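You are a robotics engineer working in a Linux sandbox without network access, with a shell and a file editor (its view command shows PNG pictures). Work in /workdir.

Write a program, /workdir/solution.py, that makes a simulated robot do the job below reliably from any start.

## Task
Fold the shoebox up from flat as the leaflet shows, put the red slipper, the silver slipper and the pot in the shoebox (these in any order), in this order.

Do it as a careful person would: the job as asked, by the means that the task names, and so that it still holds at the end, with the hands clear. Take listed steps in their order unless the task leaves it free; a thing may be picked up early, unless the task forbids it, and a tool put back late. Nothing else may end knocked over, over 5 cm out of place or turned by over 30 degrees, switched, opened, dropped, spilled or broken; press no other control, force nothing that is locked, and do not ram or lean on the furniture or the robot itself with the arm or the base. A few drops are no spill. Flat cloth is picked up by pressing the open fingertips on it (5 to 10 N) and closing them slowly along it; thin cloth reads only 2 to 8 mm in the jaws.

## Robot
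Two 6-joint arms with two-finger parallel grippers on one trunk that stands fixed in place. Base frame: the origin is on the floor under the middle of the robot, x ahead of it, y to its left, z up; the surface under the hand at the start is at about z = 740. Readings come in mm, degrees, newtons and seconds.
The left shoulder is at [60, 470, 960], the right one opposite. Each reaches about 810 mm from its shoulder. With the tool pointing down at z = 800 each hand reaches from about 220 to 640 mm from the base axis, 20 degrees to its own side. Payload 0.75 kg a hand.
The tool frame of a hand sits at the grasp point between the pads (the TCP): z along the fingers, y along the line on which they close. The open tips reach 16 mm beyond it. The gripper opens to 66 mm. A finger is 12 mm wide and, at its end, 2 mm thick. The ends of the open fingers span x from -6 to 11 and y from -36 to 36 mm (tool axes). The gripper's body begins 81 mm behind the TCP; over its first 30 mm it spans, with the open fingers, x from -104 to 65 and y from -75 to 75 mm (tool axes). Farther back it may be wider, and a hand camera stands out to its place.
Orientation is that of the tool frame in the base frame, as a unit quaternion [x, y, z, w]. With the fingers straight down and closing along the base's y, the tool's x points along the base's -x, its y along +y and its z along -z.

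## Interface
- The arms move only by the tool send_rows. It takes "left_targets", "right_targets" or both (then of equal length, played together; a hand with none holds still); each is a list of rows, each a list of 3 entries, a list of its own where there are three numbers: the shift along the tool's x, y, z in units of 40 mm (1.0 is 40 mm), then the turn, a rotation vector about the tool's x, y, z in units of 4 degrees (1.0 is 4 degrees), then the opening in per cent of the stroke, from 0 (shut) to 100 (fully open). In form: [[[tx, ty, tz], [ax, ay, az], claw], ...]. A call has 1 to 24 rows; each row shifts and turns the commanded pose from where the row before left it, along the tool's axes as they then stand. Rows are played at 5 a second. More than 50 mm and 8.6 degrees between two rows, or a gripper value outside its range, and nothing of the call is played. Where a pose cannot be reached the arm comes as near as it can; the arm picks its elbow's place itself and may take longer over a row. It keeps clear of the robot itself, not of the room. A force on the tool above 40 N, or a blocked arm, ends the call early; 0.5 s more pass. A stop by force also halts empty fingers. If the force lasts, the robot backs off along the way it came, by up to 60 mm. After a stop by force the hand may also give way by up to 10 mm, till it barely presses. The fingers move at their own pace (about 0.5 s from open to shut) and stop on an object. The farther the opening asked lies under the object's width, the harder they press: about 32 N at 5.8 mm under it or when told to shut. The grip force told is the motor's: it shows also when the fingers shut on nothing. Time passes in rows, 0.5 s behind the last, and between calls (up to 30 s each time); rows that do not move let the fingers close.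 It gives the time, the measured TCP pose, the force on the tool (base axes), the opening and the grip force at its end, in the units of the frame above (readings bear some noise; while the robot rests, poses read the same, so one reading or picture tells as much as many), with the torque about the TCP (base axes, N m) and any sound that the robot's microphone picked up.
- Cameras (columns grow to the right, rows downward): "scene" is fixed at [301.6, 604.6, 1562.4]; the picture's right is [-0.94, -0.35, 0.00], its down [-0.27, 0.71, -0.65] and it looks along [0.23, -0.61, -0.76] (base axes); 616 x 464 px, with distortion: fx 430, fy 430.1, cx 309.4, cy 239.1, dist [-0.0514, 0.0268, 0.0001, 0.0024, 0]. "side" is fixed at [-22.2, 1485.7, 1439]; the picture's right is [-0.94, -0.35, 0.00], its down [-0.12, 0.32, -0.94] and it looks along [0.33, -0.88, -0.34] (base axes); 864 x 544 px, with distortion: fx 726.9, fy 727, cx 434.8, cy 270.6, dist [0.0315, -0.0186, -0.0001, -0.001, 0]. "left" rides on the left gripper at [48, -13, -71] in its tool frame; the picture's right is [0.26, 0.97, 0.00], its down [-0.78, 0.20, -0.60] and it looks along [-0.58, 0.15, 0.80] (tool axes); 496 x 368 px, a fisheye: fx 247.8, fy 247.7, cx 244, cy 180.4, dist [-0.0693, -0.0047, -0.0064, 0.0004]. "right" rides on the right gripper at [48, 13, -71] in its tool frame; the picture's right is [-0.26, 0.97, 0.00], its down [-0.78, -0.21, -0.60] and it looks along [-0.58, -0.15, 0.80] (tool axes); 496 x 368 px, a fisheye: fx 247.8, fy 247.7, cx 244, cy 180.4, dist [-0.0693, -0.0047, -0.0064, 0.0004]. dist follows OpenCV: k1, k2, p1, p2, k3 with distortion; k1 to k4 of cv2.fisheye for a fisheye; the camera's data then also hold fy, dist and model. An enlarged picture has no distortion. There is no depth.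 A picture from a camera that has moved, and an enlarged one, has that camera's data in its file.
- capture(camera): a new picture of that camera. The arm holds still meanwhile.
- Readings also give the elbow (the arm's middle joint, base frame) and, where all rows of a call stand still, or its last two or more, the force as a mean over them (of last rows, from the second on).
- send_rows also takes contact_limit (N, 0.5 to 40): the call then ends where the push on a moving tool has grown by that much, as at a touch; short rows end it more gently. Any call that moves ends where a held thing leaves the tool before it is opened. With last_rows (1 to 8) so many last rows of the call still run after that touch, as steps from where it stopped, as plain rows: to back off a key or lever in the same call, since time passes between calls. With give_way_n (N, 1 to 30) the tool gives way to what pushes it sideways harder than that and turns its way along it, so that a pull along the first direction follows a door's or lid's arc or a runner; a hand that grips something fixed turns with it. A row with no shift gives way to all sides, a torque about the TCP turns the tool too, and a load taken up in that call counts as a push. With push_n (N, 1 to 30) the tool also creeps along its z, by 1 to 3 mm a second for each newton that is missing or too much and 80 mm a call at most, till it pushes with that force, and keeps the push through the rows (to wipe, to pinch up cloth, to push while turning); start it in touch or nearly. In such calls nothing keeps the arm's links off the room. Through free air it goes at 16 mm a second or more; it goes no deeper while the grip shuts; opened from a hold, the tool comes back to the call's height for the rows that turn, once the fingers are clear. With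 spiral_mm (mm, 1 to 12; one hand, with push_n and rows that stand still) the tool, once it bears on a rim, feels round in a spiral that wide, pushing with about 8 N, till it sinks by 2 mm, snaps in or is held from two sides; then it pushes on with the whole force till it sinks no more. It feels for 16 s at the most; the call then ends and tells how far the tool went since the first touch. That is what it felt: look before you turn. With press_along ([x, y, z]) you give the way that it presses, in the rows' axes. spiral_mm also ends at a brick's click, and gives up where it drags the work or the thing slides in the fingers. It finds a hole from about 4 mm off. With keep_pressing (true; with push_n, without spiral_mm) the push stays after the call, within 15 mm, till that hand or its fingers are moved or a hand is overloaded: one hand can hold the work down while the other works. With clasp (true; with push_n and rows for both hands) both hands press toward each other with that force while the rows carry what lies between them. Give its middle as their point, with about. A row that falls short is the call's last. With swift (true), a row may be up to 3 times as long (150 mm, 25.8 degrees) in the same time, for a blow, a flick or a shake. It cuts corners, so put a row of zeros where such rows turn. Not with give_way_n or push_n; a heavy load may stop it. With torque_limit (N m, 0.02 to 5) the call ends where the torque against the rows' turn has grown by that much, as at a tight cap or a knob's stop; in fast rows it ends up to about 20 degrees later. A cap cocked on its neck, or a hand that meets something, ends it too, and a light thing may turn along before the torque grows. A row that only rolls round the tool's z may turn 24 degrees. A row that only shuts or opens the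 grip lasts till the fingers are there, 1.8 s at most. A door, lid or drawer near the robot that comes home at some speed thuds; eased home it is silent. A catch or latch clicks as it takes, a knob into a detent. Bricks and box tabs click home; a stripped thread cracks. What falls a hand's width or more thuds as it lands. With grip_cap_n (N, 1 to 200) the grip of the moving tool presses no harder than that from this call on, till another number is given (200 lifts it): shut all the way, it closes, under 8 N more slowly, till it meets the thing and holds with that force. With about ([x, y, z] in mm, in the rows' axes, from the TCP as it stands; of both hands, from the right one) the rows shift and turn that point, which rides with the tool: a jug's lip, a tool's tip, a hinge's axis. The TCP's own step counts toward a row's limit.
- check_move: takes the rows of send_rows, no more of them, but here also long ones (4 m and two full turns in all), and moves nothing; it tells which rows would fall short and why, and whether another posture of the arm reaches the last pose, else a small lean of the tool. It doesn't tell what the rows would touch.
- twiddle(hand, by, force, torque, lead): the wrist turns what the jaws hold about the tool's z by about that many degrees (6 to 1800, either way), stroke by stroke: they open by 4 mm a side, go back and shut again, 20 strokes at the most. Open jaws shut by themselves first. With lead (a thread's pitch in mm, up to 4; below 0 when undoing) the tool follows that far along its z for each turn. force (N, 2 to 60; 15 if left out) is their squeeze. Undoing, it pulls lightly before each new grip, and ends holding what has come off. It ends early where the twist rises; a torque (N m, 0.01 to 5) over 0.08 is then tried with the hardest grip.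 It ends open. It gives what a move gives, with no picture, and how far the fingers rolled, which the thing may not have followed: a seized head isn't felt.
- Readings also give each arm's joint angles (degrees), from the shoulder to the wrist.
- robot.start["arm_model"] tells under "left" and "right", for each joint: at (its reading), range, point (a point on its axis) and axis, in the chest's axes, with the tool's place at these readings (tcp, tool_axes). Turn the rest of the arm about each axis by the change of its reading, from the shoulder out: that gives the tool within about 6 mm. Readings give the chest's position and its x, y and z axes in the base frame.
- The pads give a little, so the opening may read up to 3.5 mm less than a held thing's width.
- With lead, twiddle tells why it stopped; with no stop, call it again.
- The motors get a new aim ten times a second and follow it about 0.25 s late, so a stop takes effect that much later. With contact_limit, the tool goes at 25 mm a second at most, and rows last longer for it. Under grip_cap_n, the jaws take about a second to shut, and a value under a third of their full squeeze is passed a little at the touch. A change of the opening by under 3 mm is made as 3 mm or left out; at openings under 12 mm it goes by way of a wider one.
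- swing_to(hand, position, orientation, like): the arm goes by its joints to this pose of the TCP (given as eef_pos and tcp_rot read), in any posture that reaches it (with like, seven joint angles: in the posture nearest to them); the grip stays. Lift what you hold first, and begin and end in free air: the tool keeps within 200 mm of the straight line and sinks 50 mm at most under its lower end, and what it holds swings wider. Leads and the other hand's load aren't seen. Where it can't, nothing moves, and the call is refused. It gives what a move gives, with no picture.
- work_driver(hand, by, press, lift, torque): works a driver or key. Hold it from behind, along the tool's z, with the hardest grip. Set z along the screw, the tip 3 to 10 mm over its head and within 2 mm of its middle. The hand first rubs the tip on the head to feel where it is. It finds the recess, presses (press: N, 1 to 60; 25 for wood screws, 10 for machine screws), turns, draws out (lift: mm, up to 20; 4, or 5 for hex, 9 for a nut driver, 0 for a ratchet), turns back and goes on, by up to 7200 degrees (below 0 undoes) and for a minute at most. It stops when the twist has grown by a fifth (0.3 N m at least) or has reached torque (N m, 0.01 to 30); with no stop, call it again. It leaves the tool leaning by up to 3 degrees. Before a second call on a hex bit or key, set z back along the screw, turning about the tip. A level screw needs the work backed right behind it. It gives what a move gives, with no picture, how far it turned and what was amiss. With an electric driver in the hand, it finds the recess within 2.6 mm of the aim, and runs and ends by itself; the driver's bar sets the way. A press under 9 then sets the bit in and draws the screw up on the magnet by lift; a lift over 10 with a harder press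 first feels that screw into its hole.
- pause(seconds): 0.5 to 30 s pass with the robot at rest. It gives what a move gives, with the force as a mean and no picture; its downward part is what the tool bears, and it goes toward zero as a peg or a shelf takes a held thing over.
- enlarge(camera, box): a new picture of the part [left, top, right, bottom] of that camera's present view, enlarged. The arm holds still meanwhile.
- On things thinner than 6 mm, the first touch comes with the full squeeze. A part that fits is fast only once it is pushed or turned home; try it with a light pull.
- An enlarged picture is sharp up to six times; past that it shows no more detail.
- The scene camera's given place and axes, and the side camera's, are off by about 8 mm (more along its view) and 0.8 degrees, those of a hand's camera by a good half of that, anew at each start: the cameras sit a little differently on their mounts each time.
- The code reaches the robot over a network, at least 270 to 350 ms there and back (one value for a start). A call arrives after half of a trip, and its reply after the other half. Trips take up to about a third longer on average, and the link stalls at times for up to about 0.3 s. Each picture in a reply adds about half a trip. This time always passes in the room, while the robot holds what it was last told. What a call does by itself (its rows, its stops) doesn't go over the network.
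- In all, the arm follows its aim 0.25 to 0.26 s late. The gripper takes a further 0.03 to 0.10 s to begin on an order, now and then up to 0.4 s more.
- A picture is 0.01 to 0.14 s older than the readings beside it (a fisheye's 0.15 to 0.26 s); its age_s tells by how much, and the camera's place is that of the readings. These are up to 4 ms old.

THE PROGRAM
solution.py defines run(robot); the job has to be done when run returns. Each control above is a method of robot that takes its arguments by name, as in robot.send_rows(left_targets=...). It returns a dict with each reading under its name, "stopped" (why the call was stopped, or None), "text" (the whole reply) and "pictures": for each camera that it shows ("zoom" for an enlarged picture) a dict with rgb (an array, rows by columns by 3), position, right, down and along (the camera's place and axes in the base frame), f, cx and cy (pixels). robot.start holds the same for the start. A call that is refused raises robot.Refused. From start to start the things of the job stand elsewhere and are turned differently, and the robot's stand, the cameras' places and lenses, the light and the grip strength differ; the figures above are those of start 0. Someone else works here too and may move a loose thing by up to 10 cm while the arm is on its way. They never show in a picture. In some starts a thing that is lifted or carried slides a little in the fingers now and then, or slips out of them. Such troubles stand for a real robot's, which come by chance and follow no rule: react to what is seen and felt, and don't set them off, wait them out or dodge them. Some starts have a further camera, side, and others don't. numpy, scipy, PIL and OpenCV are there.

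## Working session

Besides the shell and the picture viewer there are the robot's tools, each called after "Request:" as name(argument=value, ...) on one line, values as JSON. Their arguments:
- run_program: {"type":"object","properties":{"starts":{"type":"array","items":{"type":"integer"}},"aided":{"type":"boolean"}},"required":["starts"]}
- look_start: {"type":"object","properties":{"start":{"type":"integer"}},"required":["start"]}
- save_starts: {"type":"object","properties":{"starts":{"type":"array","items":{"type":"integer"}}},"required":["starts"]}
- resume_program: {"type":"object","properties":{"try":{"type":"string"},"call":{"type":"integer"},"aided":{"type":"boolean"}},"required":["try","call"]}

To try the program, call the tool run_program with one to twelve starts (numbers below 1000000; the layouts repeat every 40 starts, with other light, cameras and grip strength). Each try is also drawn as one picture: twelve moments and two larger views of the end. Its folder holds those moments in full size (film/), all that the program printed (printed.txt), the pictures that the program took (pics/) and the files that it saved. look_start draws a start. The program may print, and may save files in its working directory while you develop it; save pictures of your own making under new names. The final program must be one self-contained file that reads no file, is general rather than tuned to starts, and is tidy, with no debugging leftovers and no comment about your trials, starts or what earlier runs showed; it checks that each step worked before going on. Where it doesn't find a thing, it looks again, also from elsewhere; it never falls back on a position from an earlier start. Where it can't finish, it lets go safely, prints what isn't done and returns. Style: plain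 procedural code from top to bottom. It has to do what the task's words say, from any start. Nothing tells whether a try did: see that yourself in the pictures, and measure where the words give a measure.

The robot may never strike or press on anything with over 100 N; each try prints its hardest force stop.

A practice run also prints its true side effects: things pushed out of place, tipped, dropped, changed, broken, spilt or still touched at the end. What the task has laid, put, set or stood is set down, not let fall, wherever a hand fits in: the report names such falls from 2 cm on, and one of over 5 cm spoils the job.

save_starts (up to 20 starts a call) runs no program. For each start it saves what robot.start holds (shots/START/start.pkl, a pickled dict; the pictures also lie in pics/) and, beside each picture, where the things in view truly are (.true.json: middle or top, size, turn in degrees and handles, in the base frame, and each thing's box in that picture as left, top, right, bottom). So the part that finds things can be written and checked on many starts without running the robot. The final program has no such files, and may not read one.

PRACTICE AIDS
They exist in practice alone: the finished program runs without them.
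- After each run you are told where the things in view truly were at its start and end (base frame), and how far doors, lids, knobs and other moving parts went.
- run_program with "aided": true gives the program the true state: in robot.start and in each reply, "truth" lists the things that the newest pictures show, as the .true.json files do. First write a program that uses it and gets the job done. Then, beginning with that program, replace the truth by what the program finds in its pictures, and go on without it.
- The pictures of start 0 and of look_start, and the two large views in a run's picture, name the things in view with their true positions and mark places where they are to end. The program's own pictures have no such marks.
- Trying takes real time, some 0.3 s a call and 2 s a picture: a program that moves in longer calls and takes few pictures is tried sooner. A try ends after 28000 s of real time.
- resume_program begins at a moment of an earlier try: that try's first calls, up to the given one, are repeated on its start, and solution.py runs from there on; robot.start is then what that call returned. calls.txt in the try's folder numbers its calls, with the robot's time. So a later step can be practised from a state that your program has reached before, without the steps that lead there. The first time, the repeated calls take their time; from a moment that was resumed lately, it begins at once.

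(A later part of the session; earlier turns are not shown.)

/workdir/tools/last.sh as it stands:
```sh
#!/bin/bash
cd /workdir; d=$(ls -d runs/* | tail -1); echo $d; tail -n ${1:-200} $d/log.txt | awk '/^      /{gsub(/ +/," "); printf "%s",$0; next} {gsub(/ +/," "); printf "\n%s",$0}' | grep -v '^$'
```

```bash
cd /workdir; tools/last.sh | grep -v '^FAR left [0-9]*$' | sed 's/ RFE=-5//; s/ RWT=0//'
```

```text
runs/028_start39
#97 arc60 L[ 5 -0 4] F[12 -8 -2] o42 [391, 44] -88/0 FW=81 BW=57 
#98 arc90 L[4 0 4] F[10 -7 -3] o42 [391, 44] -88/0 FW=81 BW=86 LFE=-5 
#99 arc130 L[ 4 -0 4] F[10 -6 -4] o8 [391, 44] -88/0 FW=81 BW=121 LFE=-5 
#100 arc150 L[ 4 -1 5] F[ 0 2 10] o11 [391, 44] -88/0 FW=81 BW=137 LFE=-5 
#101 press L[ 3 -1 4] F[ 1 -1 13] o11 [391, 44] -88/0 FW=81 BW=138 LFE=-5 LBE=-1 RBE=-1 
#102 back L[-0 1 -1] F[-1 1 -4] o43 [391, 44] -88/0 FW=81 BW=76 LFE=-5 LBE=-1 RBE=-1 
#109 pin R[2 1 4] F[-0 -1 18] o4 [392, 45] -88/0 FW=81 BW=76 LFE=-5 LBE=-1 RBE=-1 
#113 pinch L[ 1 1 -1] F[ 2 -2 4] o2 [392, 45] -88/0 FW=85 BW=76 LFE=-2 RBE=-1 
#114 ear80 L[-1 -0 -1] F[-4 6 0] o1 [392, 45] -88/0 FW=89 BW=76 LFE=80 LBE=-1 RBE=-1 
#115 ear157 L[12 8 -0] F[13 0 -6] o1 [395, 48] -91/0 FW=88 BW=76 LFE=145 RBE=-1 
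#116 back L[ 1 -1 -1] F[ 0 1 -6] o20 [394, 47] -90/0 FW=81 BW=76 LFE=80 LBE=-1 RBE=-1 
#120 pinch L[-0 1 -1] F[ 0 -0 7] o2 [394, 47] -90/0 FW=81 BW=82 LBE=-6 RBE=-1 
#121 ear80 L[-0 -1 0] F[-7 6 1] o1 [395, 47] -90/0 BW=90 LFE=80 LBE=80 RBE=-1 
#122 ear157 L[-0 -0 -0] F[-7 5 0] o1 [395, 47] -90/0 FW=81 BW=90 LFE=80 LBE=155 RBE=-1 
#123 back L[1 1 0] F[-0 2 -4] o20 [395, 48] -90/0 FW=81 BW=76 LFE=80 LBE=82 RBE=-1  0.0 z-0.2 o56 A0.0/0.3/-0.1; -0.3 z1.1 o54 A0.4/0.3/-0.1; -0.1 z1.2 o54 A0.5/0.3/-0.0; -0.1 z1.5 o54 A0.7/0.3/-0.0; -0.3 z2.7 o54 A1.2/0.3/-0.0; 1.8 z4.0 o66 A0.7/0.3/-0.0;
# 0.0 z-0.5 o48 A0.6/0.3/-0.0; -0.2 z0.4 o48 A0.8/0.3/-0.0; -4.9 z21.4 o49 A-0.0/11.3/12.2;
#141 raise L[1 1 1] F[-3 4 -4] o47 [396, 47] -91/0 BW=76 LFE=80 LBE=82 RBE=-1 LOW=4 LWT=39 LIW=16 
#142 raise L[ 0 2 -0] F[-6 8 2] o47 [396, 47] -91/0 BW=76 LFE=80 LBE=82 RBE=-1 LOW=6 LWT=86 LIW=14 
#143 raise L[ 0 -1 -1] F[-6 8 2] o47 [396, 47] -91/0 FW=81 BW=76 LFE=80 LBE=82 RBE=-1 LWT=60 LIW=3 
#144 back L[ 1 -2 0] F[-0 0 -5] o47 [396, 47] -91/0 FW=81 BW=76 LFE=80 LBE=82 RBE=-1 LWT=45 LIW=1 
#147 pre L[0 1 0] F[0 0 4] o50 [396, 47] -91/0 FW=81 BW=76 LBE=82 RBE=-1 LWT=45 LIW=1 
#148 roll(150, 68) L[-0 1 -2] F[-6 3 2] o50 [396, 47] -91/0 BW=76 LFE=80 LBE=82 RBE=-1 LWT=52 LIW=2 
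#149 roll(105, 68) L[-0 1 -3] F[-6 5 3] o50 [396, 47] -91/0 BW=76 LFE=80 LBE=82 RBE=-1 LOW=3 LWT=100 LIW=8 
#150 roll(65, 66) L[ 0 2 -2] F[-6 6 3] o50 [396, 47] -91/0 BW=76 LFE=85 LBE=85 RBE=-1 LOW=6 LWT=132 LIW=11 
#151 roll(68, 38) L[-2 -0 -1] F[-7 6 1] o40 [396, 47] -91/0 BW=76 LFE=79 LBE=82 RBE=-1 LWT=67 LIW=3 
#152 roll(82, 22) L[-0 -3 3] F[-7 6 7] o26 [396, 47] -91/0 BW=76 LFE=79 LBE=82 RBE=-1 LWT=67 LIW=3 
#153 roll(94, 18) L[-0 -1 1] F[-8 7 5] o13 [396, 47] -91/0 BW=76 LFE=83 LBE=85 RBE=-1 LWT=67 LIW=3 
#154 squeeze L[-0 -2 1] F[-6 5 5] o0 [396, 47] -91/0 BW=75 LFE=89 LBE=92 RBE=-1 LWT=67 LIW=3 
#155 open L[-1 -1 -1] F[-6 6 2] o20 [396, 47] -91/0 BW=75 LFE=80 LBE=82 RBE=-1 LWT=67 LIW=3 
#156 up L[-1 -1 -1] F[-1 1 -5] o20 [396, 47] -91/0 FW=78 BW=75 LFE=79 LBE=82 RBE=-1 LIW=3 
#157 cap scene box[396, 47, 741] -91/0 FW=78 BW=75 LFE=79 LBE=82 RBE=-1 LWT=67 LIW=3
#158 cap left box[396, 47, 741] -91/0 FW=78 BW=75 LFE=79 LBE=82 RBE=-1 LIW=3
```

```bash
cd /workdir; ls; ls dev tools runs | head -100; cat dev/lib3.py; cat dev/fold.py; cat solution.py
```

```text
dev
pics
runs
shots
solution.py
start0
tools
view
dev:
__pycache__
ctr
fold.py
kin.py
lib0.py
lib1.py
lib2.py
lib3.py
vis0.py

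runs:
003_start5
004_start39
005_start39
006_start19
006_start39
007_start39
008_start39
009_start39
010_start39
011_start39
012_start39
013_start39
014_start39
015_start39
016_start39
017_start39
018_start39
019_start19
019_start39
020_start39
021_start39
022_start39
023_start39
024_start39
025_start39
026_start39
027_start39
028_start39

tools:
__pycache__
calfit.py
cam.py
dyn.py
geom.py
last.sh
mont.py
plot.py
from lib0 import *
from kin import *
from vis0 import delta
from lib1 import CAL39,HS,ftrue,itrue,sd,cd,tipP,variant
from lib2 import box,now,OTHER
KP=np.array([210,330,300,85,85,15.])
def qmeas(h): return ik(h,pose(S.r,h),six(S.r[h+'_joint angles']))
def here(h): return ftrue(h,qmeas(h))
def tip(h,B,finger=0): return (np.linalg.inv(B)@here(h)@[0,finger*S.r[h+'_opening']/2,16,1])[:3]
def grav(h,q):
    def U(q):
        T,S,E,W=fk(h,q,True); return (0.8*(S[2]+E[2])/2+0.7*(E[2]+W[2])/2+0.9*(W[2]+T[2,2]*80-T[2,0]*8))*9.81e-3
    u=U(q); return -np.array([(U(q+np.eye(6)[j]*1e-4)-u)/1e-4 for j in range(6)])
def lag(h,q,z):
    g=grav(h,q)
    return np.radians(np.array([0,-.19,-.09,-.69,-.64,0])*g+[0,0,0,0,-.1,-.1]+z*(np.array([.16,.63,.39,.16,.2,.24])+np.array([0,.07,0,.2,.19,0])*abs(g)))
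def save():
    REC[-1]['st']=pickle.dumps({k:getattr(S,k) for k in ('cal','z','qd','goal','cmd','grip','F')}); pickle.dump(REC,open('rec.pkl','wb'))
def start(robot,cal=None,resume=None):
    init(robot,resume)
    if resume:
        e=[x for x in REC if 'st' in x][-1]
        for k,v in pickle.loads(e['st']).items(): setattr(S,k,v)
        S.pics=pickle.load(open(resume[0]+'/pics.pkl','rb'))
    else:
        S.pics=robot.start['pictures']
        S.cal=cal or {h:np.zeros(12) for h in HS}; S.z={h:np.zeros(6) for h in HS}; S.qd={}; S.goal={}; S.F={h:np.zeros(3) for h in HS}
        for h in HS:
            T=P([300,300*SIDE[h],1000],y=[SIDE[h],0,0]); r=call('swing_to',hand=h,position=list(T[:3,3]),orientation=list(Rot.from_matrix(T[:3,:3]).as_quat())); S.cmd[h]=T; rec('swing',r)
            S.qd[h]=qmeas(h); S.goal[h]=here(h)
        save()
    pickle.dump(S.pics,open('pics.pkl','wb'))
def move(left=None,right=None,mm=25,deg=6,tag='',hold=0,quiet=False,ramp=0,**k):
    """waypoints: T or (T,opening[,force]) or a list of them"""
    paths={}
    for h,w in (('left',left),('right',right)):
        if w is None: continue
        if not isinstance(w,list): w=[w]
        p=[];A=S.goal[h]; o=S.grip[h]*.66; F=S.F[h]
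        for x in w:
            B,o1,F1=(x+(None,))[:3] if isinstance(x,tuple) else (x,None,None)
            B=A if B is None else B; o1=o if o1 is None else o1; F1=F if F1 is None else np.array(F1,float)
            st=steps(A,B,mm,deg)
            n=int(np.linalg.norm(F1-F)/6)
            if len(st)<n: st=steps(A,B,max(1e-3,np.linalg.norm(B[:3,3]-A[:3,3])/n),deg); st+=[B]*(n-len(st))
            p+=[(T,o+(o1-o)*(i+1)/len(st),F+(F1-F)*(i+1)/len(st)) for i,T in enumerate(st)]; A=B; o=o1; F=F1
        paths[h]=p; S.goal[h]=A; S.grip[h]=o/.66; S.F[h]=F
    n=max(map(len,paths.values()))+hold
    cmds={}
    for h,p in paths.items():
        p+=[p[-1]]*(n-len(p)); cmds[h]=[]; far=max(reach(h,x[0]) for x in p)
        if far>585: log('FAR',h,round(far))
        if ramp:
            z1=.8*np.clip((itrue(h,p[min(5,len(p)-1)][0],S.qd[h])-S.qd[h])/np.radians(.06),-1,1); z0=S.z[h]; q=S.qd[h]
            for i in range(1,ramp+1): S.z[h]=z0+(z1-z0)*i/ramp; cmds[h].append((fk(h,q+lag(h,q,S.z[h])),p[0][1]))
        for T,o,F in p:
            q=itrue(h,T,S.qd[h]); S.z[h]=np.clip(S.z[h]+(q-S.qd[h])/np.radians(.06),-1,1); S.qd[h]=q
            cmds[h].append((fk(h,q+lag(h,q,S.z[h])+(jac(h,q,(0,0,16))[:3].T@F/KP if F.any() else 0)),o))
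    out={h:[] for h in cmds}; last=dict(S.cmd)
    for i in range(n+ramp):
        m=max(len(steps(last[h],cmds[h][i][0],45,8)) for h in cmds)
        for h in cmds:
            A,(B,o)=last[h],cmds[h][i]; d=B[:3,3]-A[:3,3]; w=Rot.from_matrix(B[:3,:3]@A[:3,:3].T).as_rotvec()
            for j in range(1,m+1):
                T=np.eye(4); T[:3,3]=A[:3,3]+d*j/m; T[:3,:3]=Rot.from_rotvec(w*j/m).as_matrix()@A[:3,:3]; out[h].append((T,o))
            last[h]=B
    n=len(next(iter(out.values())))
    for i in range(0,n,24):
        a={}
        for h,p in out.items():
            rows=[]
            for B,o in p[i:i+24]: rows.append(row(S.cmd[h],B,np.clip(o/.66,0,100))); S.cmd[h]=B
            a[h+'_targets']=rows
        r=call('send_rows',**a,**k); rec('rows',r,tag)
        far=[l for l in r['text'].split('\n') if 'out of reach' in l]
        if far: log(far)
        if r['stopped'] or far:
            for h in out: S.cmd[h]=pose(r,h); S.qd[h]=qmeas(h); S.goal[h]=here(h); S.F[h]=np.zeros(3)
            break
    s=f"#{S.n} {tag}"
    for h in out:
        M=here(h); e=M[:3,3]-S.goal[h][:3,3]
        s+=f" {h[0].upper()}{e.round(0)} F{np.array(r.get(h+'_mean force',r[h+'_force'])).round(0)} o{r[h+'_opening']:.0f}"
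    if not quiet or r['stopped']: log(s.replace('. ',' ').replace('.]',']'),tr(r).replace('box','').replace(', 741',''),'STOP '+str(r['stopped'])[:90] if r['stopped'] else '',r.get('sound',''))
    save(); return r
def H(h,w,**k): return move(**{h:w},**k)
DOWN=[0,0,-1]; Z=np.zeros(3)
def travel(h,T,o=66,z=130):
    A=S.goal[h]; up=lambda T:sh(T,[0,0,max(0,756+z-T[2,3])])
    H(h,[up(A),(up(T),o)],mm=40,deg=8,quiet=True)
def park(h): travel(h,P([300,340*SIDE[h],950],y=[SIDE[h],0,0]))
def pinP(h,B,u,v,z,lean):
    s=SIDE[h]; return tipP(B,[u,v,z],[0,-s*sd(lean),-cd(lean)],[-s,0,0],0)
def pin(h,u,v,o=60,lean=25,F=15):
    B=box(); travel(h,pinP(h,B,u,v,70,lean),o); H(h,pinP(h,B,u,v,15,lean),mm=15,quiet=True); H(h,[pinP(h,B,u,v,2,lean),(None,None,[0,0,-F])],mm=5,tag='pin')
def unpin(h): H(h,[(None,None,Z),sh(S.goal[h],[0,0,15]),sh(S.goal[h],[0,0,90])],mm=15,quiet=True)
def pinP(h,B,u,v,z,lean):
    s=SIDE[h]; return tipP(B,[u,v,z],[0,-s*sd(lean),-cd(lean)],[s,0,0],0)
def boxT(x,y,a):
    B=np.eye(4); B[:3,:3]=rz(np.radians(a)); B[:3,3]=[x,y,740]; return B
def drag(x,y,a,F=10):
    B=box(); E=boxT(x,y,a); L=lambda B,z:{h:pinP(h,B,0,SIDE[h]*130,z,10) for h in HS}
    move(**{h:(T,30) for h,T in L(B,100).items()},mm=40,deg=8,quiet=True); move(**L(B,15),mm=20,quiet=True)
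    move(**{h:[T,(None,None,[0,0,-F])] for h,T in L(B,2).items()},mm=5,tag='press')
    move(**L(E,2),mm=8,deg=2,tag='drag')
    move(**{h:[(None,None,Z),T,sh(T,[0,0,80])] for h,T in L(E,15).items()},mm=15,tag='off')
def swing(h,T,o=None):
    q=itrue(h,T,np.radians([50,30,100,0,45,0])); S.z[h]=np.clip((q-S.qd[h])/np.radians(.5),-1,1); C=fk(h,q+lag(h,q,S.z[h]))
    r=call('swing_to',hand=h,position=list(map(float,C[:3,3])),orientation=list(map(float,Rot.from_matrix(C[:3,:3]).as_quat())),like=list(map(float,np.insert(np.degrees(q),2,0))))
    S.cmd[h]=C; S.qd[h]=q; S.goal[h]=T; rec('swing',r); save()
    e=here(h)[:3,3]-T[:3,3]
    if np.linalg.norm(e)>5 or r['stopped']: log('swing err',e,r['stopped'])
def travel(h,T,o=66,z=130):
    A=S.goal[h]; up=lambda T:sh(T,[0,0,max(0,756+z-T[2,3])])
    H(h,(up(A),o),mm=30,deg=8,quiet=True); swing(h,up(T))
from lib3 import *
U=np.array([1.,0,0]); V=np.array([0,1.,0]); W=np.array([0,0,1.])
def hand(B,h,n,p,o=66,tilt=0,lean=0,finger=1):
    """closing along n (outward, box axes); tilt: outer finger lower; lean: top toward the own shoulder; p: place of the outer (1) or inner (-1) tip"""
    side=V*SIDE[h] if abs(n[0])>.5 else -U
    z=-(W*cd(lean)+side*sd(lean)); y=n*cd(tilt)+z*sd(tilt); z=z*cd(tilt)-n*sd(tilt)
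    f=1 if np.cross(y,z)@side>0 else -1
    return tipP(B,p,z,y*f,finger*f,o)
def outer(h,B,n):
    a,b=tip(h,B,1),tip(h,B,-1); return (a,b) if a@n>b@n else (b,a)
def lift(h,n,edge,off,name,span=57,tilt=4,lean=0):
    B=box(); N=B[:3,:3]@n; F=np.array([0,0,-6.]); z0=9*sd(lean)
    def L(d,z): return hand(B,h,n,n*d+off+W*(z+z0),66,tilt,lean)
    def rep(): p=outer(h,box(),n)[0]; log(f"      {p@n-edge:.1f} z{p[2]:.1f} o{S.r[h+'_opening']:.0f} A"+'/'.join(f'{now(k):.1f}' for k in name)+';'); return p[2]
    def engage(c):
        H(h,[(L(edge+7,6),66,Z)],mm=12,quiet=True,grip_cap_n=200); H(h,[L(edge+6,0),(None,None,F),(L(edge-2,0),None,F-N*8),(L(edge-1,0),None,F)],mm=2.5,quiet=True)
        H(h,(None,0),hold=4,grip_cap_n=c,quiet=True); return rep()
    held=lambda:S.r[h+'_opening']>18 and outer(h,B,n)[0]@n>edge-12
    travel(h,L(edge+7,40),z=90)
    for k in range(4):
        z=engage(2); H(h,(None,None,Z),quiet=True); H(h,L(edge-1,.3),mm=.1,ramp=8,quiet=True)
        for zz in (1.5,3,4.5,6):
            if rep()>z+2.8 or not held(): break
            H(h,L(edge-1,zz),mm=.5,quiet=True)
        H(h,(None,66),hold=2,grip_cap_n=200,quiet=True); rep(); log('#')
        engage(5); H(h,(None,None,Z),quiet=True); H(h,L(edge-1,.3),mm=.1,ramp=8,quiet=True); rep()
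        H(h,[L(edge-1-z*z/span/2-z*.15,z) for z in (2,4,7,10,14,18,22)],mm=2,quiet=True); rep()
        if S.r[h+'_opening']>6: return True
        H(h,(None,66),hold=2,grip_cap_n=200,tag='lost'); H(h,L(edge+8,25),quiet=True)
    return False
def wall(h,su,name,v=45,top=150):
    s=SIDE[h]; n=U*su; off=V*s*v
    if now(name)>15:
        B=box(); T=hand(B,h,n,n*(76+57*cd(now(name))+8)+off+W*8,45); travel(h,T,45,z=90); H(h,T,mm=15,quiet=True)
    elif not lift(h,n,133.2,off,[name]): return False
    B=box(); o=max(20,S.r[h+'_opening']-2)
    def L(t):
        if t<84: z=np.interp(t,[30,45,60,84],[25,31,35,41]); d=57*cd(t)-.1*(57*sd(t)-z)
        else: z=1+42*sd(t)-cd(t); d=42*cd(t)+sd(t)
        lean=np.interp(t,[30,80],[0,20]); oo=np.interp(t,[30,90,120],[o,o,8])
        return (hand(B,h,n,n*(76+d-2)+off+W*(z+9*sd(lean)),oo,0,lean),oo)
    for t0,t1 in ((35,60),(60,90),(90,130),(130,top)): H(h,[L(x) for x in np.linspace(t0,t1,7)],mm=8,tag=f'arc{t1:.0f}',grip_cap_n=200)
    H(h,(None,None,[0,0,-10]),tag='press')
    H(h,[(None,None,Z)]+[L(x) for x in np.linspace(top,85,6)]+[sh(L(85)[0],B[:3,:3]@n*12),sh(L(85)[0],B[:3,:3]@n*12+[0,0,50])],mm=12,tag='back')
    return True

def ear(h,su,top=157,r=48,z=40):
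    s=SIDE[h]; B=box()
    def L(p,out=0,z=z):
        a=np.radians(p)*su*s; R=rz(a)
        return tipP(B,np.array([su*76,s*103.4,z])+R@[su*out,s*r,0],DOWN,R@[su*s,0,0],0)
    travel(h,L(0,9),44,z=90); H(h,L(0,9),mm=15,quiet=True); H(h,(None,0),hold=2,grip_cap_n=200,tag='pinch')
    for t0,t1 in ((0,80),(80,top)): H(h,[L(x,1) for x in np.linspace(t0,t1,9)],mm=10,deg=8,tag=f'ear{t1:.0f}')
    H(h,[L(x,1) for x in np.linspace(top,92,8)]+[(None,20),(None,20),L(92,1,80)],mm=14,deg=8,tag='back')
def end1(h):
    s=SIDE[h]; n=V*s; k=h[0].upper(); names=[k+'OW',k+'WT',k+'IW']
    if not lift(h,n,223,U*0,names,span=90): return False
    B=box(); o=max(20,S.r[h+'_opening']-2)
    def L(d,z): return (hand(B,h,n,n*d+W*z,o),o)
    for seg in (((212,32),(204,42),(194,50)),((180,54),(165,54),(150,52)),((135,48),(120,45),(108,42))): H(h,[L(*x) for x in seg],mm=5,tag='raise',grip_cap_n=200)
    H(h,[L(140,40),L(215,40),L(215,100)],mm=15,tag='back')
def end2(h):
    s=SIDE[h]; n=V*s; B=box()
    def L(a,b):
        d=np.subtract(b,a); o=np.hypot(*d); return (hand(B,h,n,n*a[0]+W*a[1],o,np.degrees(np.arctan2(-d[1],d[0])),finger=-1),o)
    T,o=L((205,58),(248,34)); travel(h,T,o,z=130); H(h,T,mm=15,tag='pre')
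    for a,b in (((150,68),(193,44)),((105,68),(148,44)),((65,66),(108,42)),((68,38),(107,30)),((82,22),(107,18)),((94,18),(107,18))):
        H(h,L(a,b),mm=5,deg=3,tag=f'roll{a}')
    H(h,(None,0),hold=3,tag='squeeze'); H(h,(None,20),hold=2,tag='open'); H(h,sh(S.goal[h],[0,0,100]),mm=12,tag='up')
import sys,time; sys.path.insert(0,'/workdir/dev')
from fold import *
def run(robot):
    start(robot,resume=('/workdir/runs/026_start39',93))
    wall('left',1,'BW',v=60)
    unpin('right'); park('left')
    pin('right',20,-65,lean=30,o=4,F=14)
    ear('left',-1); ear('left',1)
    end1('left'); end2('left')
    cap('scene'); cap('left')
```

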